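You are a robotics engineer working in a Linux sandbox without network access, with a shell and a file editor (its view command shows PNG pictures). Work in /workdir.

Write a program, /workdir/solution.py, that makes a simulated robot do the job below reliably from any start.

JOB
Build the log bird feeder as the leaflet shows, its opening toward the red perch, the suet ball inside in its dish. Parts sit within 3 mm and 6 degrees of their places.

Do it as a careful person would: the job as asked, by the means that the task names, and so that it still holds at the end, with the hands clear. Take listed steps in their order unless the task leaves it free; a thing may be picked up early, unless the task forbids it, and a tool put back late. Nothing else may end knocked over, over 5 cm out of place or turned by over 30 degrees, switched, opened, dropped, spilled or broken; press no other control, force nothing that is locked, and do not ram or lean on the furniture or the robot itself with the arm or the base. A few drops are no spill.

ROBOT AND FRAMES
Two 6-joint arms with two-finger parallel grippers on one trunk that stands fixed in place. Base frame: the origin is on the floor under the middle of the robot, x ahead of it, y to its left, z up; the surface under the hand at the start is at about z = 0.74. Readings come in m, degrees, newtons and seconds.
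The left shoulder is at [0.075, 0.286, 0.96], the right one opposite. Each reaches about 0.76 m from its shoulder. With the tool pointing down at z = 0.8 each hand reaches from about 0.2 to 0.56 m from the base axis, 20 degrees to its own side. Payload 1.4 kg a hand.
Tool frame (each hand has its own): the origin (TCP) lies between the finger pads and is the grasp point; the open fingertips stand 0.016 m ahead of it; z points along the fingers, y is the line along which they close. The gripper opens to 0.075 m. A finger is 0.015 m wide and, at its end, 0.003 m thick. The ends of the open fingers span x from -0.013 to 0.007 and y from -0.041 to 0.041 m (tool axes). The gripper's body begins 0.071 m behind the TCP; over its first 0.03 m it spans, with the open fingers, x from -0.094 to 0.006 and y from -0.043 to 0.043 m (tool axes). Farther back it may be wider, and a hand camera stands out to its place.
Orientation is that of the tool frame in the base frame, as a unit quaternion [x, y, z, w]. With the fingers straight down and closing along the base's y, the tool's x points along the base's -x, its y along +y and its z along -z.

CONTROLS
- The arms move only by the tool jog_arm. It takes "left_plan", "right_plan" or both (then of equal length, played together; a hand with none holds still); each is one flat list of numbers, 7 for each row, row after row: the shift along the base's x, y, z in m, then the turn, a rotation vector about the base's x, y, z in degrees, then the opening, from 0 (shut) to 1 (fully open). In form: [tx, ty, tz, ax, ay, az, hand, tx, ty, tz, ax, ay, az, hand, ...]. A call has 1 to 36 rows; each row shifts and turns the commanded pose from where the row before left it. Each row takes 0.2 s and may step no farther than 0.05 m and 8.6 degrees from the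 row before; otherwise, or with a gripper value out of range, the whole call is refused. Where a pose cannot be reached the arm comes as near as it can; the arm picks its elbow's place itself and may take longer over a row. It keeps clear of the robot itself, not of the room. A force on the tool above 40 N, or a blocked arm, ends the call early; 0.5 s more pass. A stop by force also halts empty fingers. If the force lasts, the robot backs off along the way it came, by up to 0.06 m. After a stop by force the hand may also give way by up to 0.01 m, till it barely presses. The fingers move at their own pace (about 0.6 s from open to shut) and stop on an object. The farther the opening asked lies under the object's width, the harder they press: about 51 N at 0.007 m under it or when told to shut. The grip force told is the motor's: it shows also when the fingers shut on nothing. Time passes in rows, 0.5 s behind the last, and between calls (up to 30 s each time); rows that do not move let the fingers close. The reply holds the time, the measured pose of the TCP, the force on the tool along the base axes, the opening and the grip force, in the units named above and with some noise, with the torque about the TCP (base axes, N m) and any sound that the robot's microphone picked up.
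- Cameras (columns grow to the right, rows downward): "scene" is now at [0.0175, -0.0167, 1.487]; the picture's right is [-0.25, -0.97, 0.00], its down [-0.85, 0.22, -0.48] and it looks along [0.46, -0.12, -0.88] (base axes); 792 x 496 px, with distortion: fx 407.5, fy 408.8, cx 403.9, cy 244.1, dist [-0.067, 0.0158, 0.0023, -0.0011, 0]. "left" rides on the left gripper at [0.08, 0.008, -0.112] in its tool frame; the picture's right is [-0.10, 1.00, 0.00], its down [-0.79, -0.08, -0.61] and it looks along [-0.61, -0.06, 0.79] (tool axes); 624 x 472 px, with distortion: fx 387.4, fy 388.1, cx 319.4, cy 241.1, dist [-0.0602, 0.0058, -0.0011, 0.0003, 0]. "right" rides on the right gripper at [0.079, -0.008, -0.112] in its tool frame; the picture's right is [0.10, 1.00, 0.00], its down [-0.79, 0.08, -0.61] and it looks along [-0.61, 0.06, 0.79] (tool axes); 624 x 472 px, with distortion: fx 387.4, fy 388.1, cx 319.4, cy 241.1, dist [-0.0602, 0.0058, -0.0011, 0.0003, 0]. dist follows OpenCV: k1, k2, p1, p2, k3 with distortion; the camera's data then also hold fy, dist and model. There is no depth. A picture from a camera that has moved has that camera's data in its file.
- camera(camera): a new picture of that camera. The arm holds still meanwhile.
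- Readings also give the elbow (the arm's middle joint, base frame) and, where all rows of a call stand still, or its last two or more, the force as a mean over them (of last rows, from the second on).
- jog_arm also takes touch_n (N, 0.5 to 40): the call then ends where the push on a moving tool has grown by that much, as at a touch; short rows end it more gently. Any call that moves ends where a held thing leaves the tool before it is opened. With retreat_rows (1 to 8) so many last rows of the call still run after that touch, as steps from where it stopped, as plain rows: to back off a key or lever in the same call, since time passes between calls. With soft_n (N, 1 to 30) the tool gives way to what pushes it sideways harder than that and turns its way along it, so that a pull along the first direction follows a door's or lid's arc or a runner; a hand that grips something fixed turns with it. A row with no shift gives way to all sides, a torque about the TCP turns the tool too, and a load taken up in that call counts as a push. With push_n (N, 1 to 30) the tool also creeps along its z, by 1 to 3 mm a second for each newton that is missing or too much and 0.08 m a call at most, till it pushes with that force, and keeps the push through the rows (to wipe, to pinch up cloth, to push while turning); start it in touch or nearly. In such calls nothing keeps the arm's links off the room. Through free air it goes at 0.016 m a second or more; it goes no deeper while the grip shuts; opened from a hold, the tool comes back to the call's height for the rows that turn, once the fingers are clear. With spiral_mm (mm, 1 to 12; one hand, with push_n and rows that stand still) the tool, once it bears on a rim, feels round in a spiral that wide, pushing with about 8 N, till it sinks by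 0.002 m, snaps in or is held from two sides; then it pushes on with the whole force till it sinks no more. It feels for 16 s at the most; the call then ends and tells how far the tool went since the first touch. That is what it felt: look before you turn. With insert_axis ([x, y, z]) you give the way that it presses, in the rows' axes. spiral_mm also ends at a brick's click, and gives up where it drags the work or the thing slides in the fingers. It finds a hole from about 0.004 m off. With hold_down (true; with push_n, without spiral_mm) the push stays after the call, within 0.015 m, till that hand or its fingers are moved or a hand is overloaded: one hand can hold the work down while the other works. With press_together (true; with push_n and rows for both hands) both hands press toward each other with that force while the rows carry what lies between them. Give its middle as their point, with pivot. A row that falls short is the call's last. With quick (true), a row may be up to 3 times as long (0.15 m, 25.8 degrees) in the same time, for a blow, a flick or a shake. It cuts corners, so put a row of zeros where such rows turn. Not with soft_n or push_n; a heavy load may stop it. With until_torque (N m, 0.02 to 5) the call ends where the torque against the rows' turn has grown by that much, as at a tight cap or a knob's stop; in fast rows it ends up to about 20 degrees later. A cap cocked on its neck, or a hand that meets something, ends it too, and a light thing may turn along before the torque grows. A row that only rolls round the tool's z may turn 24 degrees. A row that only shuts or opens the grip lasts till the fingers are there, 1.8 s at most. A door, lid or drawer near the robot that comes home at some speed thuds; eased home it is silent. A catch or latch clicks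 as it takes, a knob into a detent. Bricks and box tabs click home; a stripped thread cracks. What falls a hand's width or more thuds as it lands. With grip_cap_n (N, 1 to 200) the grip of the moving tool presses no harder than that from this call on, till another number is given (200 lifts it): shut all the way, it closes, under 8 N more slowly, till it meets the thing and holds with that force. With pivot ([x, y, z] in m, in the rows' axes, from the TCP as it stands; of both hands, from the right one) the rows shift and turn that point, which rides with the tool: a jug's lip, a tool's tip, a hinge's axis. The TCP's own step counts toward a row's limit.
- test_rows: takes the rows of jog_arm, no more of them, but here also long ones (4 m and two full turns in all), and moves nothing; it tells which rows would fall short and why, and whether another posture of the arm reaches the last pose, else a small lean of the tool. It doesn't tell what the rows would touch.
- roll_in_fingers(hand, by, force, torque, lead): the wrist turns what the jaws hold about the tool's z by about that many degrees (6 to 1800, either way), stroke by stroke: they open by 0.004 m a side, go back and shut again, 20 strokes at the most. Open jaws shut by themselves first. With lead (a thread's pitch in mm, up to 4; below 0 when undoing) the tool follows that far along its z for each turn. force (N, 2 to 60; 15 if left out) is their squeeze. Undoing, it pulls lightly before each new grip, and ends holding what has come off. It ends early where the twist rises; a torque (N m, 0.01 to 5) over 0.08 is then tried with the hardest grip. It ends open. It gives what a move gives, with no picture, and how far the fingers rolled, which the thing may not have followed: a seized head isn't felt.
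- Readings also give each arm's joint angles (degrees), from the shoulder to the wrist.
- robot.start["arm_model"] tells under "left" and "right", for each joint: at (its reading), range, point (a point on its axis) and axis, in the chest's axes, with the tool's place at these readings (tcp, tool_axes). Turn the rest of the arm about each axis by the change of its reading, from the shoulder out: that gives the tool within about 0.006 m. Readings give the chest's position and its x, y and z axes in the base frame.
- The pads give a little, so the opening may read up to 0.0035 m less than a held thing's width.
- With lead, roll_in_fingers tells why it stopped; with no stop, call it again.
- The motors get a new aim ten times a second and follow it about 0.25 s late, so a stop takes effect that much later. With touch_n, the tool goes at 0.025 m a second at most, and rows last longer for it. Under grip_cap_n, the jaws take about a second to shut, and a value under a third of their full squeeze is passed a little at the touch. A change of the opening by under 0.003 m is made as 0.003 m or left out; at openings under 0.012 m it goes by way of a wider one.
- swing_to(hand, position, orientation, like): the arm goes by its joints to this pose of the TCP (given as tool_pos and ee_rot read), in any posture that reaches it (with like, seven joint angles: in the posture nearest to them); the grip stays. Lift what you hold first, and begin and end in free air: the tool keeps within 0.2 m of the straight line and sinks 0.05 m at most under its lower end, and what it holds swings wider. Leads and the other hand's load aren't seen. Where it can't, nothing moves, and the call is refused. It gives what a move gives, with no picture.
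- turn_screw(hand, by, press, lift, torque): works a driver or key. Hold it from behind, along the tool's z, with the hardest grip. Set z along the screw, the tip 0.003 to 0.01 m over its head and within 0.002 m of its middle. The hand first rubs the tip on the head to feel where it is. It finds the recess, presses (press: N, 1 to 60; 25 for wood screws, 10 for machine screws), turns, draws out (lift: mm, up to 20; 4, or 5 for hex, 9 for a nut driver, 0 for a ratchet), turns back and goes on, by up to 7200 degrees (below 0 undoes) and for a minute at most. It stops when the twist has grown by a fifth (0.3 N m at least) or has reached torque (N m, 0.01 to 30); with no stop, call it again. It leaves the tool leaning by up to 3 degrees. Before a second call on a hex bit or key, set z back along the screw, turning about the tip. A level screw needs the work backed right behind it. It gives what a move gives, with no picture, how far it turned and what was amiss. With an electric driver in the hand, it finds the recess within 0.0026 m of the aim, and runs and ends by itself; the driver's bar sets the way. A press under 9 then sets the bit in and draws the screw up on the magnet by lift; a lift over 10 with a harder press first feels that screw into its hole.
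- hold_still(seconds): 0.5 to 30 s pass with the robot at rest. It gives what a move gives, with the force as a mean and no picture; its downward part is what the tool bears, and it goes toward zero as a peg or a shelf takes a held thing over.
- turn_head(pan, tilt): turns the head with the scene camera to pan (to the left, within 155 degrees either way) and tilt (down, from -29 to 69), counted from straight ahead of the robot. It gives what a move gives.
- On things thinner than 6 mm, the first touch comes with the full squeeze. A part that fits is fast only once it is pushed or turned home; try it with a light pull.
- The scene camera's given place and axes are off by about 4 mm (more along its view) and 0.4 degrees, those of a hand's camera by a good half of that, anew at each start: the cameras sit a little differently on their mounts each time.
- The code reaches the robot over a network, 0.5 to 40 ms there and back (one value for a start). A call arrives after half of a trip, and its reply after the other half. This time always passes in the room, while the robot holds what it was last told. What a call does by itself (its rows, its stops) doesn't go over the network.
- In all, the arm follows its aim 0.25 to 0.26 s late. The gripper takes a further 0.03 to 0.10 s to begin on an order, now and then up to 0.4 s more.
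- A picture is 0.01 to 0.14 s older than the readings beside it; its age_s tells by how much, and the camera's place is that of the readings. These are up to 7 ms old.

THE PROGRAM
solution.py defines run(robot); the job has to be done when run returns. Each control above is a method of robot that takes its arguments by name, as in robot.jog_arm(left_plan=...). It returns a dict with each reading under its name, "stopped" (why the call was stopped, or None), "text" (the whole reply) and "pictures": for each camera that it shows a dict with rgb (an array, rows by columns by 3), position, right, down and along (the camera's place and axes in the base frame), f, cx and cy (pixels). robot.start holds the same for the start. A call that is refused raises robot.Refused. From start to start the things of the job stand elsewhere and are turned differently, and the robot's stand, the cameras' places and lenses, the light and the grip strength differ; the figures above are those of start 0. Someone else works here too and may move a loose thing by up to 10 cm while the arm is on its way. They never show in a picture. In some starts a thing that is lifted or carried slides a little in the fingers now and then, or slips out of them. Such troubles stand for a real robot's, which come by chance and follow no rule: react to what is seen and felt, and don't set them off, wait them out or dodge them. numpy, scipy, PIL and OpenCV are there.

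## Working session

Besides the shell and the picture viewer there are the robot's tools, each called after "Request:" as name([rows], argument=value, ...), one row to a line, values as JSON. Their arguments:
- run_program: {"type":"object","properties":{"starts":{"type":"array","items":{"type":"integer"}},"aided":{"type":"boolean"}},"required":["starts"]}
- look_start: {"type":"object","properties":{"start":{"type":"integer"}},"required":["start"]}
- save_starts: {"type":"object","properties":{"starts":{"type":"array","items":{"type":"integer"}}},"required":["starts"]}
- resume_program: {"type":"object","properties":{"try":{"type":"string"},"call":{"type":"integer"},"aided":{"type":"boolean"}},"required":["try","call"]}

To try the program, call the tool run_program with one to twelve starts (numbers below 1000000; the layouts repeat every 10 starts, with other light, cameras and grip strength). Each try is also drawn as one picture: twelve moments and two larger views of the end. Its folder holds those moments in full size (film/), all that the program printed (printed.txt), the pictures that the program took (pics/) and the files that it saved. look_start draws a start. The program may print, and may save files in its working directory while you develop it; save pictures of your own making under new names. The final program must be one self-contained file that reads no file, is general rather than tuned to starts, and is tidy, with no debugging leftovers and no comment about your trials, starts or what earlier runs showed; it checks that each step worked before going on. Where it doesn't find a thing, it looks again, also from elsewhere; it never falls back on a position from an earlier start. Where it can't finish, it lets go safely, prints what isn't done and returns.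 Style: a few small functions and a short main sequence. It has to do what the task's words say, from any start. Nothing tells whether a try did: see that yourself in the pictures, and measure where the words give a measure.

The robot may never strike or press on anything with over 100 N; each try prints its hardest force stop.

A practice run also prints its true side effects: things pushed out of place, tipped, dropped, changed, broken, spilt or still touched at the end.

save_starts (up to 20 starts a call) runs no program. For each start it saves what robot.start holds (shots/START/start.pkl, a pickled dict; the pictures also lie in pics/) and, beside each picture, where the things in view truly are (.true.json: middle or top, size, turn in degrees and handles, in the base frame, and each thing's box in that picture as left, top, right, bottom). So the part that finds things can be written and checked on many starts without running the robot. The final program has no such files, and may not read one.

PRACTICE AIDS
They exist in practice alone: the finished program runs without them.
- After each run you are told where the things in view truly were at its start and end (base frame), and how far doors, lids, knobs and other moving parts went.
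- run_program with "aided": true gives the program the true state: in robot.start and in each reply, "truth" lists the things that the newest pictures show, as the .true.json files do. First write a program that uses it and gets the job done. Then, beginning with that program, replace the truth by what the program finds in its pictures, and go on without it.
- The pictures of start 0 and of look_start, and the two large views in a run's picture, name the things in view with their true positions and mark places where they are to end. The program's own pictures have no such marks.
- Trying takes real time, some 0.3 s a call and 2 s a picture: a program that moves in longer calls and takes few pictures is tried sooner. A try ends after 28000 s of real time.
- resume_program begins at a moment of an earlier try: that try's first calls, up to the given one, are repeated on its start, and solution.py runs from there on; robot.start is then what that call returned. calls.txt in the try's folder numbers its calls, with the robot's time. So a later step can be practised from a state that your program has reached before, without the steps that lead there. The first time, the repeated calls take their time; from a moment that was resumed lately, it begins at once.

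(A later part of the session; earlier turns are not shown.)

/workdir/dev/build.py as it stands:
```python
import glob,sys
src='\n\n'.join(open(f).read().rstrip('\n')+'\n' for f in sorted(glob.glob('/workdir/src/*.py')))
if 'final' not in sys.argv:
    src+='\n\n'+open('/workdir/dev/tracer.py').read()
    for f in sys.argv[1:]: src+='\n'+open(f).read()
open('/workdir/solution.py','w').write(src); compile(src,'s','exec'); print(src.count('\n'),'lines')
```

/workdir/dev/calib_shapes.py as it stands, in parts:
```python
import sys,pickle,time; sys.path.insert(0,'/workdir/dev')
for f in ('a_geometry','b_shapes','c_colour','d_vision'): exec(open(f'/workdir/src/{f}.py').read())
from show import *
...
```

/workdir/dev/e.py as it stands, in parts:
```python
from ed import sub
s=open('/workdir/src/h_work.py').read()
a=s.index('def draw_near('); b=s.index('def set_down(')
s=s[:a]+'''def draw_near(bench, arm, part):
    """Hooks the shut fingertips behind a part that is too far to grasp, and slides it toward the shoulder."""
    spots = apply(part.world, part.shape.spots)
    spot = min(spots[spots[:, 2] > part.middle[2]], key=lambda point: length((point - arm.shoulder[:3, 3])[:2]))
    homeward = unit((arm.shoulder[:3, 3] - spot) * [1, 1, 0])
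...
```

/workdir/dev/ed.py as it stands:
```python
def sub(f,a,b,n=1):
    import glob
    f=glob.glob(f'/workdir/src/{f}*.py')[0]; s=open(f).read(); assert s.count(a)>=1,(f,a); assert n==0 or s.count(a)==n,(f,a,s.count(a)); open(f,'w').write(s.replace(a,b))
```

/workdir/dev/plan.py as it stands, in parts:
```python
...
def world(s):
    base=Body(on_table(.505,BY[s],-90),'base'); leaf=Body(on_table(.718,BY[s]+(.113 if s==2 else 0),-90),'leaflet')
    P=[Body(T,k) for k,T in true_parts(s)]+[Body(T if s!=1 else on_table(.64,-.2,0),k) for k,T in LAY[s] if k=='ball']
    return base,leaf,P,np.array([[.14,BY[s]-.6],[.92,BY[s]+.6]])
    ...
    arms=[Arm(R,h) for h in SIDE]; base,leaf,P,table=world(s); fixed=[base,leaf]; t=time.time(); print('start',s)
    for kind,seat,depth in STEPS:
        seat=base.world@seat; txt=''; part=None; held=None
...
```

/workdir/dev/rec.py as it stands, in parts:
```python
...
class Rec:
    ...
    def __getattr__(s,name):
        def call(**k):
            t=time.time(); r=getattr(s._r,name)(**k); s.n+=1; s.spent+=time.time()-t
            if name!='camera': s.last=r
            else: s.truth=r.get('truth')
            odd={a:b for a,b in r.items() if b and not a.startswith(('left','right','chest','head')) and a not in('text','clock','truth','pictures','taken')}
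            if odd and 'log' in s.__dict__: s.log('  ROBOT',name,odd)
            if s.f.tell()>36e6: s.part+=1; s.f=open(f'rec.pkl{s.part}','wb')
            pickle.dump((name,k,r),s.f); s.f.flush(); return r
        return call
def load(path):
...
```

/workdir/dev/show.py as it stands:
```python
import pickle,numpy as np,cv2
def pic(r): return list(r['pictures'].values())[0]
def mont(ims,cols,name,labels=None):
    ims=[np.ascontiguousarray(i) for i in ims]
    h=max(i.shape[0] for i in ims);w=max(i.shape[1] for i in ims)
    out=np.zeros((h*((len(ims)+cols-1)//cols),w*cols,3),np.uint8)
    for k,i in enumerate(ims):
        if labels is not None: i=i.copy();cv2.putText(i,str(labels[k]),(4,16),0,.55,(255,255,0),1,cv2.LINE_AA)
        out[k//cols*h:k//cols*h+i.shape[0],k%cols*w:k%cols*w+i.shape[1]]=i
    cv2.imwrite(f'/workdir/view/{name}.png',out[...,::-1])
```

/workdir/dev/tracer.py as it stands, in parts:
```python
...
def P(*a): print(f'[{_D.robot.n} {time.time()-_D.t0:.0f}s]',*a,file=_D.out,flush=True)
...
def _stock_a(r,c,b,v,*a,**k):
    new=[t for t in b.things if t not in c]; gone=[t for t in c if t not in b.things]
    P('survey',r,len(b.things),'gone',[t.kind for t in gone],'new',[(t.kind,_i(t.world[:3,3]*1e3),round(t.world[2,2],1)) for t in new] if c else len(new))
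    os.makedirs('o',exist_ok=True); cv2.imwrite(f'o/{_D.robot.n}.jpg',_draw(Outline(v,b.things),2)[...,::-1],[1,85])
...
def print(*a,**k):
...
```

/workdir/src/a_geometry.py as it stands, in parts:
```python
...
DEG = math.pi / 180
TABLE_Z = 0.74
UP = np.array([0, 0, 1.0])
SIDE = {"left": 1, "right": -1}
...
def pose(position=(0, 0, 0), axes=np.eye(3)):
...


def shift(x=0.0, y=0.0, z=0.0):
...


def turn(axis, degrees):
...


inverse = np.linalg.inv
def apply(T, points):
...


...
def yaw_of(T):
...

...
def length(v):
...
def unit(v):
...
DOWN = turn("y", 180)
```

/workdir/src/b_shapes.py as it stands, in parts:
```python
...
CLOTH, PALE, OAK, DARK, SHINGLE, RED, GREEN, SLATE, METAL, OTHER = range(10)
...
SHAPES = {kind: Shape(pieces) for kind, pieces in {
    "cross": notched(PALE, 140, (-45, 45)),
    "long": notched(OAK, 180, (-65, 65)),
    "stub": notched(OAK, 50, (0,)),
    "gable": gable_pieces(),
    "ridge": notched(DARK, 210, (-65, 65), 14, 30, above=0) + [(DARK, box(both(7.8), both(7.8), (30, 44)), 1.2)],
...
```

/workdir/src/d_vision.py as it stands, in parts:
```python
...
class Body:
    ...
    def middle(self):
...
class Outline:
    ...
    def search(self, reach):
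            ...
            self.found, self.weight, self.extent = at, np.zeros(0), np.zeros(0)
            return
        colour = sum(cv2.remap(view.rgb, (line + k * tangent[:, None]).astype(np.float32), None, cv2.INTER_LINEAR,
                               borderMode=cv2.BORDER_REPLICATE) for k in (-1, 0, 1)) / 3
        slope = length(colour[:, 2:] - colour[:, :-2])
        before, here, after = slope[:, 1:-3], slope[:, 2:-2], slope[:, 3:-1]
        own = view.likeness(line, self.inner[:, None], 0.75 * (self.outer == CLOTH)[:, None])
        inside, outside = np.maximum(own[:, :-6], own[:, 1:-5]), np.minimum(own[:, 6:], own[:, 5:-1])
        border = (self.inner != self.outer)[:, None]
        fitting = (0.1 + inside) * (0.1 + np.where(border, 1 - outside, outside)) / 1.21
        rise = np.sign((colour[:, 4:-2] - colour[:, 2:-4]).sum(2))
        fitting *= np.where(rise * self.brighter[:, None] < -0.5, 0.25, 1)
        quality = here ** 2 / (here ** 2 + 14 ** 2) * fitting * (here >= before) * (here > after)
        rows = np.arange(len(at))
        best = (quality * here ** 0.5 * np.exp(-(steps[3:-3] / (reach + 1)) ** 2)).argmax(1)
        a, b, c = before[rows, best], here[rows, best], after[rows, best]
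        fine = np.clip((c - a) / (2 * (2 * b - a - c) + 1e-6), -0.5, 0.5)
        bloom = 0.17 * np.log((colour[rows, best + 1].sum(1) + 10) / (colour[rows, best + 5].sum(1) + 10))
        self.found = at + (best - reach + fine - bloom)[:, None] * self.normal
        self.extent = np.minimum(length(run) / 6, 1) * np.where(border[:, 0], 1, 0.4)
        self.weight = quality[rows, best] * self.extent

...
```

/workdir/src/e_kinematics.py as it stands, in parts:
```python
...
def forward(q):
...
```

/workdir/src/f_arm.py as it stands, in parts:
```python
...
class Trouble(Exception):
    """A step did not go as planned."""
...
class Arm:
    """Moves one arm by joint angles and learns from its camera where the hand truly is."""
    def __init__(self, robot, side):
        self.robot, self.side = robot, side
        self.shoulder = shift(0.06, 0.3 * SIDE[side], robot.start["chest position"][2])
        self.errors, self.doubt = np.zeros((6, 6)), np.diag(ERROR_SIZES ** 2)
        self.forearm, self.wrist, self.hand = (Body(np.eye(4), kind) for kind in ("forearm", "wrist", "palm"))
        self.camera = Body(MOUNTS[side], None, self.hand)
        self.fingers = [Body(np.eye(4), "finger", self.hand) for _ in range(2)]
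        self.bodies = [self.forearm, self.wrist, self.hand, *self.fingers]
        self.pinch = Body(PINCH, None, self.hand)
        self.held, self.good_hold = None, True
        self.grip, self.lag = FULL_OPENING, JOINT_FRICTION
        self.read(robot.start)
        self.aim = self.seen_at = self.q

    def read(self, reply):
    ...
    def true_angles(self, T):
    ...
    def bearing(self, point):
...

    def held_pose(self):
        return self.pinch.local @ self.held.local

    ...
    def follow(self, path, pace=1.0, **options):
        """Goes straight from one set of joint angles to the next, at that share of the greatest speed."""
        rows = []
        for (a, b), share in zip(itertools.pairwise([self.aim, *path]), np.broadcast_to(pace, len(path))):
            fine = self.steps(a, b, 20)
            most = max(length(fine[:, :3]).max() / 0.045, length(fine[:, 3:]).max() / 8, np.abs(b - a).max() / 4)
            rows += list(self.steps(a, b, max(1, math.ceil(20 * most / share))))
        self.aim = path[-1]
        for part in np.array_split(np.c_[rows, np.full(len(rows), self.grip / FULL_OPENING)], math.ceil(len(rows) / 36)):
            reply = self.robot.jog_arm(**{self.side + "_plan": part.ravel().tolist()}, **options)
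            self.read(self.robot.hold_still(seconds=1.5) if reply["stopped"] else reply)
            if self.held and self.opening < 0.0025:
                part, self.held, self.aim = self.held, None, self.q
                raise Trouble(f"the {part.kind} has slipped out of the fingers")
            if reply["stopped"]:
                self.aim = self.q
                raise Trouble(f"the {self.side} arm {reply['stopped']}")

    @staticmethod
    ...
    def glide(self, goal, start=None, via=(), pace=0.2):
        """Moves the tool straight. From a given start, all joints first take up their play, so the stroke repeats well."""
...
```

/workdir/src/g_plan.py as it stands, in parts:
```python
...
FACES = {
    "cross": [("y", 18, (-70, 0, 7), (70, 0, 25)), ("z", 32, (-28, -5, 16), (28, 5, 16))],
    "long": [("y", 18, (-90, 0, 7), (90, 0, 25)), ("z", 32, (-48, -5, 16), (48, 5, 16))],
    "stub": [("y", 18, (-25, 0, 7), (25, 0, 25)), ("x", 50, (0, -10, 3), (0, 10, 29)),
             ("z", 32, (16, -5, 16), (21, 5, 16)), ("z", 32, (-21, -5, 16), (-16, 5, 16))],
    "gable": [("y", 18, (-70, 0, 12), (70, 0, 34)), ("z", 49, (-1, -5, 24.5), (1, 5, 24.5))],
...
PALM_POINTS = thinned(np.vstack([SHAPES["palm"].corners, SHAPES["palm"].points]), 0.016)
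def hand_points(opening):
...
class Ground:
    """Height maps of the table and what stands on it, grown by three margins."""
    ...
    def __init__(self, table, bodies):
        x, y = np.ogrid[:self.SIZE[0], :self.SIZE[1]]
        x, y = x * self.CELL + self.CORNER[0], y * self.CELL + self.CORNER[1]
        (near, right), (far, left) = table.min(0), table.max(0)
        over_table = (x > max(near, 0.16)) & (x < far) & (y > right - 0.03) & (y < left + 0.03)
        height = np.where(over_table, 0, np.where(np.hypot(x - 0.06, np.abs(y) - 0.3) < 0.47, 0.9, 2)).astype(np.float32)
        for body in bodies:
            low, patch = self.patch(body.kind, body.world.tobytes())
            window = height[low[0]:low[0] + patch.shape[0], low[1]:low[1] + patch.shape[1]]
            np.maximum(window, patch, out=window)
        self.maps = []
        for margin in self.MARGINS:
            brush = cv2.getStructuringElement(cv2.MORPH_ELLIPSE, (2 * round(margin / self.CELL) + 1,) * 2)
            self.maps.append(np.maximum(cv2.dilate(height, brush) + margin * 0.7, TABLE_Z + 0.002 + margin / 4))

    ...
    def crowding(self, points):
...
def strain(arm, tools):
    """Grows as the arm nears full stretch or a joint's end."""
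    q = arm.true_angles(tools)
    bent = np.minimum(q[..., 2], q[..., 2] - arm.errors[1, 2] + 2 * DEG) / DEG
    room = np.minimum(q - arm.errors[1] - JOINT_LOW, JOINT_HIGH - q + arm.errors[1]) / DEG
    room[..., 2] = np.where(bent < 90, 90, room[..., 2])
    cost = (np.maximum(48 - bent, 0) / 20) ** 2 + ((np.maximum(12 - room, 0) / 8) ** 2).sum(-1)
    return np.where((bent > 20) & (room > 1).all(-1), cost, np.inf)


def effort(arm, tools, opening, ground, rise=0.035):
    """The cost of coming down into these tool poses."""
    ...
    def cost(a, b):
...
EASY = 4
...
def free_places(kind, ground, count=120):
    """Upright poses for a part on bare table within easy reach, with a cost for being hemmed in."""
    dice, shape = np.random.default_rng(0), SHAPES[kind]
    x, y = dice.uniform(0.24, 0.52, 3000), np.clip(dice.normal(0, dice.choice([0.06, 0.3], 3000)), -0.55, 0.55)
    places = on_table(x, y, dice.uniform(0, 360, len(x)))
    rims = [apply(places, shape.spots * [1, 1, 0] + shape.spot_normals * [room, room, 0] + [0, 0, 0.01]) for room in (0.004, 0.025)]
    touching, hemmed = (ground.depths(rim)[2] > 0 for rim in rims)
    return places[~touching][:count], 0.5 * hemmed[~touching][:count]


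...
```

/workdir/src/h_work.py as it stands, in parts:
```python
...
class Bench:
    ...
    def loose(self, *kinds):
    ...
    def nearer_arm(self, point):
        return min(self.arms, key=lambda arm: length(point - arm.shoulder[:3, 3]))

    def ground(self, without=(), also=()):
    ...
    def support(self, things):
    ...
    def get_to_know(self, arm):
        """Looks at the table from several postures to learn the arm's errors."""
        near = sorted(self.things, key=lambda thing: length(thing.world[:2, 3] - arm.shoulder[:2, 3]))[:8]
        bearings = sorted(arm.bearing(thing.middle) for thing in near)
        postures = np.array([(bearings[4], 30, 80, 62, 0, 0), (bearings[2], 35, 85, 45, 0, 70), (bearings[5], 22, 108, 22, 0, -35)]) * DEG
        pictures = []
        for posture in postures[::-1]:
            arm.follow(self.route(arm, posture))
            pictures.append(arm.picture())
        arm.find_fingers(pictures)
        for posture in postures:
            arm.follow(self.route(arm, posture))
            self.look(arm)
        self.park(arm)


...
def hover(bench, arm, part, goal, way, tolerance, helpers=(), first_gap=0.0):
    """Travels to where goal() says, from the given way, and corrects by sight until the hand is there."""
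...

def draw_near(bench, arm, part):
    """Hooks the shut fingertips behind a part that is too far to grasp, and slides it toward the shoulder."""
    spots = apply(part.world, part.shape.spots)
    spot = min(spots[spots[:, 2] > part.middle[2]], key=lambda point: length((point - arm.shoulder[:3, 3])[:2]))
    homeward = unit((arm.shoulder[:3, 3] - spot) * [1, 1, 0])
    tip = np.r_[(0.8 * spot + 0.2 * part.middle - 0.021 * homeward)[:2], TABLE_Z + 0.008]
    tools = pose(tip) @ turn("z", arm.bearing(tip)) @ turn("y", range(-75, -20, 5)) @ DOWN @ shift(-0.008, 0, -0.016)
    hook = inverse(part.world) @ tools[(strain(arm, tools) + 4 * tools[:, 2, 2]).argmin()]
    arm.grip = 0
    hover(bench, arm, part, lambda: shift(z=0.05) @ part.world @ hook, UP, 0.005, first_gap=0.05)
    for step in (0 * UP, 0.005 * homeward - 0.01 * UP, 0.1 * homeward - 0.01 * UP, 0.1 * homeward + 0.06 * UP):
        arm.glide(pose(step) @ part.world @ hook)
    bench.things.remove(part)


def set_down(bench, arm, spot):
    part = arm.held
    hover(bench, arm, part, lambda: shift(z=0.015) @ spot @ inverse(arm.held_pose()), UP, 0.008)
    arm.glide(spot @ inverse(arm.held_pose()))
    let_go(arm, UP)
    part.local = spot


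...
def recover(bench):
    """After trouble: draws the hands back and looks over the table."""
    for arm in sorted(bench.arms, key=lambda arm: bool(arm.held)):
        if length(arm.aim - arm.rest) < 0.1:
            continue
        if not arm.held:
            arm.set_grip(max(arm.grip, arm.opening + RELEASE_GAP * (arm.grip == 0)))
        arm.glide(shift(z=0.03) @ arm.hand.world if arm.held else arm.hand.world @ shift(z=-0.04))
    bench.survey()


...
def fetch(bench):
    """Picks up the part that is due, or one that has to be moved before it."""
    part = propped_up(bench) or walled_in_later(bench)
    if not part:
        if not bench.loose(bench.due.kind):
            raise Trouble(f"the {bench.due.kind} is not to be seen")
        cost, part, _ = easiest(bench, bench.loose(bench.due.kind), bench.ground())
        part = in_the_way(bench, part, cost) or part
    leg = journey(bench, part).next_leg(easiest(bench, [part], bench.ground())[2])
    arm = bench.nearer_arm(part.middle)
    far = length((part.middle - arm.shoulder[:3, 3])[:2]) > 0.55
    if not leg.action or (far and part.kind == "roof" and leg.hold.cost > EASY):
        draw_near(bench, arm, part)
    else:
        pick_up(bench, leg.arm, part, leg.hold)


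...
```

```bash
cd /workdir/dev
cp -r ../src ../bak/src023
python - <<'E'
from ed import sub
sub('f_arm','''            if reply["stopped"]:
                self.aim = self.q
                raise Trouble(f"the {self.side} arm {reply['stopped']}")
''','''            short = "out of reach" in reply["text"] and length((forward(self.q) - forward(self.aim))[:3, 3]) > 0.012
            if reply["stopped"] or short:
                self.aim = self.q
                raise Trouble(f"the {self.side} arm {reply['stopped'] or 'cannot get there'}")
''')
sub('f_arm','''        self.held, self.good_hold = None, True
''','''        self.held, self.good_hold, self.unlucky = None, True, []
''')
sub('g_plan','''    """Grows as the arm nears full stretch or a joint's end."""''','''    """Grows as the arm nears full stretch, a joint's end or a posture in which it has had trouble."""''')
sub('g_plan','''    return np.where((bent > 20)''','''    cost += sum(2 * np.exp(-(length(q - arm.errors[1] - posture) / 0.3) ** 2) for posture in arm.unlucky)
    return np.where((bent > 20)''')
sub('g_plan','max(near, 0.16)','max(near, 0.185)')
sub('g_plan','dice.uniform(0.24, 0.52, 3000)','dice.uniform(0.27, 0.52, 3000)')
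sub('h_work','''            continue
        if not arm.held:
            arm.set_grip''','''            continue
        arm.unlucky.append(arm.q)
        if not arm.held:
            arm.set_grip''')
sub('d_vision','''        border = (self.inner != self.outer)[:, None]
        fitting = (0.1 + inside) * (0.1 + np.where(border, 1 - outside, outside)) / 1.21
''','''        border, glossy = (self.inner != self.outer)[:, None], (self.inner == GREEN)[:, None]
        fitting = (0.1 + inside) * (0.1 + np.where(border, 1 - outside, outside)) / 1.21
        fitting = np.where(glossy & ~border, np.maximum(inside, outside), fitting)
''')
sub('d_vision','np.where(border[:, 0], 1, 0.4)','np.where(border | glossy, 1, 0.4)[:, 0]')
sub('h_work','''    spots = apply(part.world, part.shape.spots)
    spot = min''','''    spots, ground = apply(part.world, part.shape.spots), bench.ground([part])
    spot = min''')
sub('h_work','''    hook = inverse(part.world) @ tools[(strain(arm, tools) + 4 * tools[:, 2, 2]).argmin()]
''','''    cost = effort(arm, shift(z=0.01) @ tools, 0, ground, 0) + 3 * tools[:, 2, 2]
    if np.isinf(cost.min() + ground.crowding(spots + 0.04 * homeward + 0.01 * UP)):
        raise Trouble(f"the {part.kind} is out of reach")
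    hook = inverse(part.world) @ tools[cost.argmin()]
''')
E
sed -i "s/if b and not a.startswith(('left','right','chest','head'))/if b and not a.startswith(('left_','right_','left joints','right joints','chest','head'))/" rec.py
python - <<'E'
s=open('tracer.py').read()
s=s.replace("""    P('survey',r,len(b.things),""","""    if b.seated and b.outlines: P('  seats',' '.join('{}:{:.2f}/{:.0f}'.format(n,*b.support([p])) for n,p in b.seated.items()))
    P('survey',r,len(b.things),""")
open('tracer.py','w').write(s)
E
sed -i 's/  look\\|survey/  look\\|  seats\\|survey/; s/\\|ROBOT"/"/' lg.sh; cat lg.sh; cat lib.py
python - <<'E'
import pickle,numpy as np
L=pickle.load(open('/workdir/dev/layouts.pkl','rb'))
for s in range(10): print(s,sorted((round(T[0,3],3),k) for k,T in L[s])[:3], sorted((round(T[0,3],3),k,round(T[1,3],2)) for k,T in L[s])[-3:])
E
```

```text
#!/bin/bash
# short log: lg.sh RUN [START]
for d in /workdir/runs/$(printf %03d $1)_start${2:-*}; do echo "#### $d"; grep -v "  look\|  seats\|survey True 19 gone \[\] new \[\]\|CHECK\|  shut\|=== STEP" $d/out.txt | cut -c1-200; done
import sys,pickle,time,json,glob; sys.path.insert(0,'/workdir/dev')
for f in sorted(glob.glob('/workdir/src/*.py')): exec(compile(open(f).read(),f,'exec'))
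from show import *
np.set_printoptions(precision=2,suppress=True,linewidth=190)
U=np.array([1e3,1e3,1e3,1/DEG,1/DEG,1/DEG])
KIND={'pale cross log':'cross','long log':'long','corner stub':'stub','pale gable':'gable','dark ridge beam':'ridge','shingle roof panel':'roof','red bell turret':'turret','green feed dish':'dish','suet ball':'ball'}
def true_parts(s):
    T={}
    for c in ('scene','left','right'):
        for t in json.load(open(f'/workdir/shots/{s%10}/pics/000_{c}.true.json'))['things']: T[tuple(t['centre'])]=(KIND[t['name']],on_table(*t['centre'][:2],t['yaw']))
    return list(T.values())
def draw(o,s=2):
    v=o.view; im=cv2.resize((255*(v.rgb/255)**.7).astype(np.uint8),None,fx=s,fy=s,interpolation=cv2.INTER_CUBIC)
    at=v.project(o.placed()[0])
    for p,r in zip(at,o.rim): cv2.circle(im,tuple(np.round(((p+.5)*s-.5)*8).astype(int)),8 if s>1.2 else 3,(0,255,255) if r else (0,0,255),-1,cv2.LINE_AA,3)
    return im
def cam_pose(p): return pose(p['position'],Rotation.from_matrix(np.stack([p['right'],p['down'],p['along']],1)).as_matrix())
0 [(np.float64(0.253), 'long'), (np.float64(0.342), 'cross'), (np.float64(0.361), 'roof')] [(np.float64(0.686), 'gable', np.float64(0.05)), (np.float64(0.724), 'leaflet', np.float64(-0.18)), (np.float64(0.736), 'turret', np.float64(-0.54))]
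1 [(np.float64(0.344), 'cross'), (np.float64(0.402), 'stub'), (np.float64(0.443), 'long')] [(np.float64(0.667), 'stub', np.float64(-0.57)), (np.float64(0.713), 'leaflet', np.float64(-0.19)), (np.float64(0.76), 'gable', np.float64(0.14))]
2 [(np.float64(0.248), 'stub'), (np.float64(0.264), 'stub'), (np.float64(0.267), 'cross')] [(np.float64(0.665), 'ball', np.float64(-0.03)), (np.float64(0.713), 'turret', np.float64(-0.27)), (np.float64(0.721), 'leaflet', np.float64(0.12))]
3 [(np.float64(0.31), 'turret'), (np.float64(0.315), 'cross'), (np.float64(0.318), 'long')] [(np.float64(0.649), 'ball', np.float64(-0.33)), (np.float64(0.691), 'long', np.float64(-0.55)), (np.float64(0.703), 'leaflet', np.float64(-0.22))]
4 [(np.float64(0.378), 'dish'), (np.float64(0.413), 'cross'), (np.float64(0.445), 'cross')] [(np.float64(0.709), 'leaflet', np.float64(-0.16)), (np.float64(0.715), 'cross', np.float64(0.14)), (np.float64(0.729), 'ridge', np.float64(-0.45))]
5 [(np.float64(0.358), 'dish'), (np.float64(0.424), 'roof'), (np.float64(0.437), 'cross')] [(np.float64(0.67), 'stub', np.float64(-0.7)), (np.float64(0.687), 'gable', np.float64(-0.04)), (np.float64(0.726), 'leaflet', np.float64(-0.28))]
6 [(np.float64(0.26), 'cross'), (np.float64(0.319), 'long'), (np.float64(0.402), 'cross')] [(np.float64(0.663), 'turret', np.float64(-0.49)), (np.float64(0.719), 'leaflet', np.float64(-0.28)), (np.float64(0.756), 'gable', np.float64(0.01))]
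7 [(np.float64(0.299), 'long'), (np.float64(0.373), 'cross'), (np.float64(0.413), 'stub')] [(np.float64(0.688), 'ball', np.float64(-0.5)), (np.float64(0.711), 'leaflet', np.float64(-0.2)), (np.float64(0.764), 'gable', np.float64(0.12))]
8 [(np.float64(0.325), 'stub'), (np.float64(0.392), 'cross'), (np.float64(0.408), 'cross')] [(np.float64(0.654), 'roof', np.float64(-0.62)), (np.float64(0.714), 'leaflet', np.float64(-0.15)), (np.float64(0.739), 'gable', np.float64(0.22))]
9 [(np.float64(0.355), 'cross'), (np.float64(0.407), 'cross'), (np.float64(0.417), 'long')] [(np.float64(0.666), 'stub', np.float64(-0.27)), (np.float64(0.724), 'leaflet', np.float64(-0.15)), (np.float64(0.747), 'roof', np.float64(-0.61))]
```

```bash
cd /workdir/dev; export OMP_NUM_THREADS=1; python - <<'E'
from ed import sub
sub('h_work','bench.ground([part])\n    spot = min','bench.ground(bench.loose(*FACES))\n    spot = min')
E
sed -i 's/for kind,seat,depth in STEPS/for _,kind,seat,depth in STEPS/' plan.py; (python plan.py 0 2 > /tmp/p1.txt &  python plan.py 6 9 > /tmp/p2.txt; wait); cat /tmp/p1.txt /tmp/p2.txt | cut -c1-210
cat > /tmp/t.py <<'E'
from plan import *
arms=[Arm(R,h) for h in SIDE]; base,leaf,P,table=world(9); part=[p for p in P if p.kind=='roof' and p.world[0,3]>.7][0]; arm=arms[1]
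ground=Ground(table,[base,leaf]); spots=apply(part.world, part.shape.spots)
spot = min(spots[spots[:, 2] > part.middle[2]], key=lambda point: length((point - arm.shoulder[:3, 3])[:2]))
homeward = unit((arm.shoulder[:3, 3] - spot) * [1, 1, 0])
tip = np.r_[(0.8 * spot + 0.2 * part.middle - 0.021 * homeward)[:2], TABLE_Z + 0.008]
tools = pose(tip) @ turn("z", arm.bearing(tip)) @ turn("y", range(-75, -20, 5)) @ DOWN @ shift(-0.008, 0, -0.016)
print(effort(arm, shift(z=0.01) @ tools, 0, ground, 0) + 3 * tools[:, 2, 2], strain(arm,tools), ground.crowding(spots + 0.04 * homeward + 0.01 * UP))
E
cp /tmp/t.py t.py; python t.py
```

```text
52 88 {'cross': 3092, 'long': 2478, 'stub': 9536, 'gable': 2779, 'ridge': 1752, 'roof': 1325, 'turret': 2500, 'dish': 5000, 'ball': 2500}
start 0
   cross  pick r [ 0.65 -0.25] c7.1 tilt22 lean15 mis18 x-6 o38 > seat c7.5 r tilt16 lean-0 q[86. 41. -1. -4.]
   gable  pick l [0.68 0.04] c6.6 tilt58 lean5 mis19 x-38 o44 > table c9.4 pick r [ 0.41 -0.01] c0.6 tilt4 lean0 mis0 x-24 o34 > seat c0.7 r tilt4 lean0 q[68. 66. -0. -4.]
   roof  pick l [0.35 0.2 ] c1.5 tilt5 lean0 mis0 x10 o30 > hand c13.8 > seat c2.3 r tilt70 lean63 q[111. -23.  57. -74.]
   roof  pick r [ 0.55 -0.67] c2.7 tilt27 lean-0 mis0 x56 o25 > seat c4.0 r tilt37 lean-27 q[127.  22.  26.  88.]
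   turret  pick r [ 0.72 -0.54] c5.7 tilt57 lean5 mis16 x7 o57 > table c8.5 pick r [0.34 0.09] c0.4 tilt16 lean0 mis0 x2 o46 > seat c0.8 r tilt16 lean0 q[ 61.  66.  -4. -12.]
   time 3.9622421264648438
start 2
   roof  pick r [ 0.46 -0.43] c1.6 tilt4 lean-0 mis0 x49 o36 > hand c14.3 > seat c2.1 l tilt80 lean-63 q[102. -40. -64.  93.]
   roof  pick l [0.51 0.43] c1.5 tilt3 lean0 mis0 x5 o24 > seat c1.9 l tilt27 lean27 q[ 80.  42.  17. -45.]
   time 3.250361680984497
52 88 {'cross': 3092, 'long': 2478, 'stub': 9536, 'gable': 2779, 'ridge': 1752, 'roof': 1325, 'turret': 2500, 'dish': 5000, 'ball': 2500}
start 6
   stub  pick r [ 0.65 -0.43] c4.8 tilt38 lean0 mis0 x-0 o60 > seat c6.3 r tilt38 lean0 q[129.  -4.   1.   1.]
   roof  pick r [ 0.55 -0.69] c3.8 tilt33 lean-0 mis0 x41 o36 > hand c17.5 > seat c2.5 l tilt74 lean-63 q[ 84. -36. -18. 106.]
   roof  pick l [0.44 0.22] c1.6 tilt2 lean-0 mis0 x-14 o35 > table c4.9 pick r [ 0.33 -0.01] c1.6 tilt10 lean0 mis0 x42 o37 > seat c1.9 r tilt28 lean-27 q[123.  25. -17.  75.]
   time 4.300042152404785
start 9
   roof  pick l [0.5  0.32] c1.5 tilt5 lean0 mis0 x10 o30 > hand c13.8 > seat c2.3 r tilt70 lean63 q[116. -32.  51. -81.]
   roof  pick r [ 0.73 -0.6 ] c14.8 tilt58 lean-1 mis37 x88 o41 > seat c18.8 r tilt62 lean-27 q[120.  33.  61. 109.]
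   turret  STUCK [ 0.64 -0.12] picks [np.float64(99.0), np.float64(99.0)]
   time 3.020782709121704
[  inf   inf   inf -0.94  0.3    inf   inf   inf   inf   inf   inf] [0.   0.   0.   0.08 1.72  inf  inf  inf  inf  inf  inf] 0.0
```

```bash
cd /workdir/dev; export OMP_NUM_THREADS=1; sed -i 's/range(-75, -20, 5)/range(-60, -20, 2)/; s/shift(z=0.01) @ tools/tools/' t.py; python t.py; cat x3.py; cat ../runs/021_start19/out.txt | cut -c1-160 | tail -32
```

```text
[  inf  2.51 -0.31   inf   inf   inf   inf   inf   inf   inf   inf   inf   inf   inf   inf   inf   inf   inf   inf   inf] [0.08 0.31 0.93  inf  inf  inf  inf  inf  inf  inf  inf  inf  inf  inf  inf  inf  inf  inf  inf  inf] 0.0
def dev_run(robot):
    b=load_state('/workdir/runs/019_start19/st/32.pkl',robot); arm=b.arms[1]; part=max(b.loose('roof'),key=lambda p:p.world[0,3]); _D.part=part
    def tell(t):
        robot.camera(camera='scene'); r=max((x for x in robot.truth if 'roof' in x['name']),key=lambda x:x['centre'][0]-x['centre'][1])
        P(t,'tip',_i(apply(arm.hand.world,[.008,0,.016])*1e3),'dq',_f((arm.q-arm.aim)/DEG),'F',_f(arm.force),'roof',r['centre'],r['yaw'])
    for tilt,depth in ((55,.008),(50,.016)):
        spot=apply(part.world,(.08,-.007,.02)); d=unit((arm.shoulder[:3, 3] - spot) * [1, 1, 0]); spot=spot-d*.012-UP*.012
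        touch = inverse(part.world) @ pose(spot) @ turn("z", arm.bearing(spot)) @ turn("y", -tilt) @ DOWN @ shift(-0.008, 0, -0.016)
        hover(b, arm, part, lambda: shift(z=0.04) @ part.world @ touch, UP, 0.004)
        T=part.world@touch; P(_desc(T),_i(spot*1e3),_i(arm.angles_for(T)/DEG)); tell('above'); arm.glide(T); tell('hook')
        for s in (.005,.015,.03,.05): arm.glide(pose(d*s-UP*depth)@T,pace=.15); tell(f'pull {s}')
        arm.glide(shift(z=.06)@arm.hand.world); b.look(arm,at=part); tell('up')
[2 3s]   look r sup.50 d(-0.6 -0.0 -1.4 0.1 0.4 -0.2) part.50/233 F(-3 1 2) 1.0
[2 3s] (669 -647 764) tilt55 lean0 (676 -651 748) (-30 78 43 -2 -1 -2)
[3 5s] above tip (676 -651 793) dq (-0.1 -0.3 -0.3 0.5 -0.6 -0.4) F (-2.6 1.0 2.3) roof [0.735, -0.604, 0.75] -144.0
[5 8s] hook tip (679 -654 751) dq (0.1 -0.2 -0.1 0.1 -0.8 -0.2) F (-8.3 5.7 3.1) roof [0.735, -0.604, 0.75] -144.0
[7 11s] pull 0.005 tip (679 -655 751) dq (-0.0 0.0 -0.1 -2.2 -0.6 -0.1) F (6.6 -3.9 1.7) roof [0.735, -0.604, 0.75] -144.0
[9 14s] pull 0.015 tip (672 -649 751) dq (-0.1 0.4 -0.7 -2.3 -0.5 -0.1) F (6.9 -4.4 0.5) roof [0.731, -0.602, 0.75] -145.0
[11 18s] pull 0.03 tip (658 -641 751) dq (-0.1 0.1 -0.3 -2.0 -0.3 0.0) F (7.6 -3.6 -1.8) roof [0.724, -0.599, 0.75] -148.0
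[13 22s] pull 0.05 tip (643 -632 751) dq (-0.2 0.5 -0.7 -2.7 -0.1 0.7) F (5.0 -3.3 -0.3) roof [0.713, -0.595, 0.75] -151.0
[15 26s]   REFIT roof (1.7 -12.3 0.0 0.0 0.0 -7.4)
[15 26s]   look r sup.46 d(-4.7 -1.2 4.2 -0.3 -0.3 0.3) part.46/187 F(4 -3 -2) 1.3
[16 27s] up tip (649 -636 812) dq (-0.1 0.4 0.1 -1.5 -0.2 0.4) F (3.6 -2.6 -2.0) roof [0.713, -0.595, 0.75] -152.0
[18 31s]   look r sup.41 d(-2.2 6.1 3.5 0.7 0.1 -0.2) part.41/248 F(1 -1 2) 1.3
[20 34s]   look r sup.38 d(-0.0 -0.1 -0.3 0.1 -0.2 -0.0) part.38/245 F(0 -0 1) 0.9
[20 34s] (652 -628 764) tilt50 lean0 (662 -630 748) (-30 70 56 -1 1 -1)
[21 36s] above tip (659 -633 788) dq (-0.1 -0.4 -0.2 0.5 -0.6 0.5) F (0.0 -0.1 1.2) roof [0.713, -0.595, 0.75] -152.0
[23 38s] hook tip (659 -631 749) dq (-0.1 -0.8 1.0 -1.0 -0.4 0.3) F (0.4 -0.2 2.3) roof [0.713, -0.595, 0.75] -152.0
[25 40s] pull 0.005 tip (663 -634 744) dq (-0.0 -0.9 0.6 -3.2 -0.7 0.2) F (-1.1 -1.4 7.2) roof [0.713, -0.595, 0.75] -152.0
[27 43s] pull 0.015 tip (655 -630 745) dq (0.1 -0.4 0.7 -4.7 -0.7 -0.1) F (2.9 -2.4 1.6) roof [0.707, -0.592, 0.75] -153.0
[29 46s] pull 0.03 tip (642 -625 745) dq (-0.1 0.0 -0.4 -3.7 -0.6 -0.8) F (6.0 -4.6 0.5) roof [0.697, -0.588, 0.75] -155.0
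[31 51s] pull 0.05 tip (628 -613 746) dq (0.0 0.1 -0.3 -3.6 -0.6 -0.8) F (4.3 -2.2 0.9) roof [0.684, -0.583, 0.75] -159.0
[33 54s]   REFIT roof (2.4 -15.8 0.0 0.0 -0.0 -9.2)
[33 54s]   look r sup.34 d(-1.4 -2.3 1.1 -0.4 -0.3 0.8) part.34/192 F(0 -0 -3) 0.8
[34 56s] up tip (633 -617 808) dq (-0.0 0.6 -0.0 -1.5 -0.6 -0.5) F (0.4 -0.3 -3.0) roof [0.684, -0.583, 0.75] -159.0
[34 56s] END robot 50s cpu 7s
```

```bash
cd /workdir/dev; export OMP_NUM_THREADS=1; cat >> t.py <<'E'
print(part.world[:2,3],yaw_of(part.world),spot,apply(inverse(part.world),spot),tip,apply(inverse(part.world),tip)); print((arm.true_angles(tools)/DEG)[:6])
print(apply(tools,hand_points(0.))[:6,:,2].min(1), apply(tools,PALM_POINTS)[:6,:,2].min(1))
class RB: pass
class Up(pickle.Unpickler):
    def persistent_load(s,i): return None if i in('robot','none') else globals()[i[6:]] if i.startswith('class:') else SHAPES[i]
import os
print(os.listdir('/workdir/runs/019_start19/st')[:50])
b=Up(open('/workdir/runs/019_start19/st/32.pkl','rb')).load(); a=b.arms[1]; p=max(b.loose('roof'),key=lambda p:p.world[0,3]); print(p.world[:2,3],yaw_of(p.world),a.errors[0]*U,a.errors[1]/DEG, (a.true_angles(tools)/DEG)[:6])
E
python t.py
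```

```text
[  inf  2.51 -0.31   inf   inf   inf   inf   inf   inf   inf   inf   inf   inf   inf   inf   inf   inf   inf   inf   inf] [0.08 0.31 0.93  inf  inf  inf  inf  inf  inf  inf  inf  inf  inf  inf  inf  inf  inf  inf  inf  inf] 0.0
[ 0.73 -0.6 ] -144.0 [ 0.65 -0.64  0.75] [ 0.09 -0.02  0.01] [ 0.69 -0.64  0.75] [0.06 0.   0.01]
[[-28.81  80.46  42.43  -2.89  -0.     0.  ]
 [-28.81  82.39  36.8    2.81  -0.    -0.  ]
 [-28.81  85.57  28.7    9.72   0.     0.  ]
 [-28.81  89.72  18.76  17.52   0.     0.  ]
 [-28.81  89.09  18.76  20.14   0.     0.  ]
 [-28.81  88.51  18.76  22.73   0.     0.  ]]
[0.74 0.74 0.75 0.75 0.75 0.75] [0.74 0.74 0.75 0.75 0.76 0.76]
['138.pkl', '59.pkl', '86.pkl', '83.pkl', '120.pkl', '39.pkl', '66.pkl', '65.pkl', '23.pkl', '25.pkl', '95.pkl', '38.pkl', '122.pkl', '110.pkl', '32.pkl', '149.pkl', '41.pkl', '147.pkl', '128.pkl', '84.pkl', '10.pkl', '146.pkl', '74.pkl', '156.pkl', '30.pkl', '158.pkl', '12.pkl', '77.pkl', '75.pkl', '113.pkl', '155.pkl', '56.pkl', '102.pkl', '167.pkl', '129.pkl', '27.pkl', '93.pkl', '131.pkl', '137.pkl', '119.pkl', '165.pkl', '101.pkl', '140.pkl', '57.pkl', '14.pkl', '50.pkl', '68.pkl', '164.pkl', '92.pkl', '3.pkl']
[ 0.73 -0.6 ] -144.39911351918963 [16.2   7.42 -1.1  -0.4  -1.   -0.22] [-0.49  1.32 -0.33  4.11  1.67  2.56] [[-29.83  77.87  50.39  -7.41   0.69   0.93]
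 [-29.82  79.07  46.21  -2.44   0.66   0.96]
 [-29.81  80.77  41.11   2.97   0.62   0.98]
 [-29.8   83.28  34.44   9.13   0.58   1.01]
 [-29.79  87.97  23.39  17.49   0.54   1.03]
 [-29.78  89.63  18.76  22.46   0.51   1.05]]
```

```bash
cd /workdir/dev; export OMP_NUM_THREADS=1; python - <<'E'
import re
f='/workdir/src/h_work.py'; s=open(f).read()
a=s.index('def draw_near'); b=s.index('def set_down')
s=s[:a]+'''def draw_near(bench, arm, part):
    """Hooks the shut fingertips behind a part that is too far to grasp, and slides it toward the shoulder."""
    spots = apply(part.world, part.shape.spots)
    spot = min(spots[spots[:, 2] > part.middle[2]], key=arm.distance)
    homeward = unit((arm.shoulder[:3, 3] - spot) * [1, 1, 0])
    tip = np.r_[(0.93 * spot + 0.07 * part.middle - 0.023 * homeward)[:2], TABLE_Z + 0.009]
    tool = pose(tip) @ turn("z", arm.bearing(tip)) @ turn("y", -56) @ DOWN @ shift(-0.008, 0, -0.016)
    swept = np.vstack([apply(tool, hand_points(0)), spots]) + 0.04 * homeward + 0.01 * UP
    if arm.distance(spot) < 0.5 or np.isinf(bench.ground(bench.loose(*FACES)).crowding(swept)):
        raise Trouble(f"the {part.kind} cannot be grasped where it lies")
    arm.grip, hook = 0, inverse(part.world) @ tool
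    hover(bench, arm, part, lambda: shift(z=0.05) @ part.world @ hook, UP, 0.005, first_gap=0.05)
    for step in (0 * UP, 0.005 * homeward - 0.01 * UP, 0.1 * homeward - 0.01 * UP, 0.1 * homeward + 0.06 * UP):
        arm.glide(pose(step) @ part.world @ hook)
    bench.things.remove(part)


'''+s[b:]
open(f,'w').write(s)
from ed import sub
sub('h_work','''    far = length((part.middle - arm.shoulder[:3, 3])[:2]) > 0.55
    if not leg.action or (far and part.kind == "roof" and leg.hold.cost > EASY):''','''    if not leg.action or (part.kind == "roof" and arm.distance(part.middle) > 0.6 and leg.hold.cost > EASY):''')
sub('h_work','''key=lambda arm: length(point - arm.shoulder[:3, 3]))''','''key=lambda arm: arm.distance(point))''')
sub('h_work','''key=lambda thing: length(thing.world[:2, 3] - arm.shoulder[:2, 3]))''','''key=lambda thing: arm.distance(thing.world[:3, 3]))''')
sub('f_arm','''    def held_pose(self):''','''    def distance(self, point):
        return length((point - self.shoulder[:3, 3])[:2])

    def held_pose(self):''')
E
python - <<'E'
exec(open('/workdir/dev/lib.py').read())
print(hand_points(0).shape)
E
python build.py
```

```text
(192, 3)
1931 lines
```

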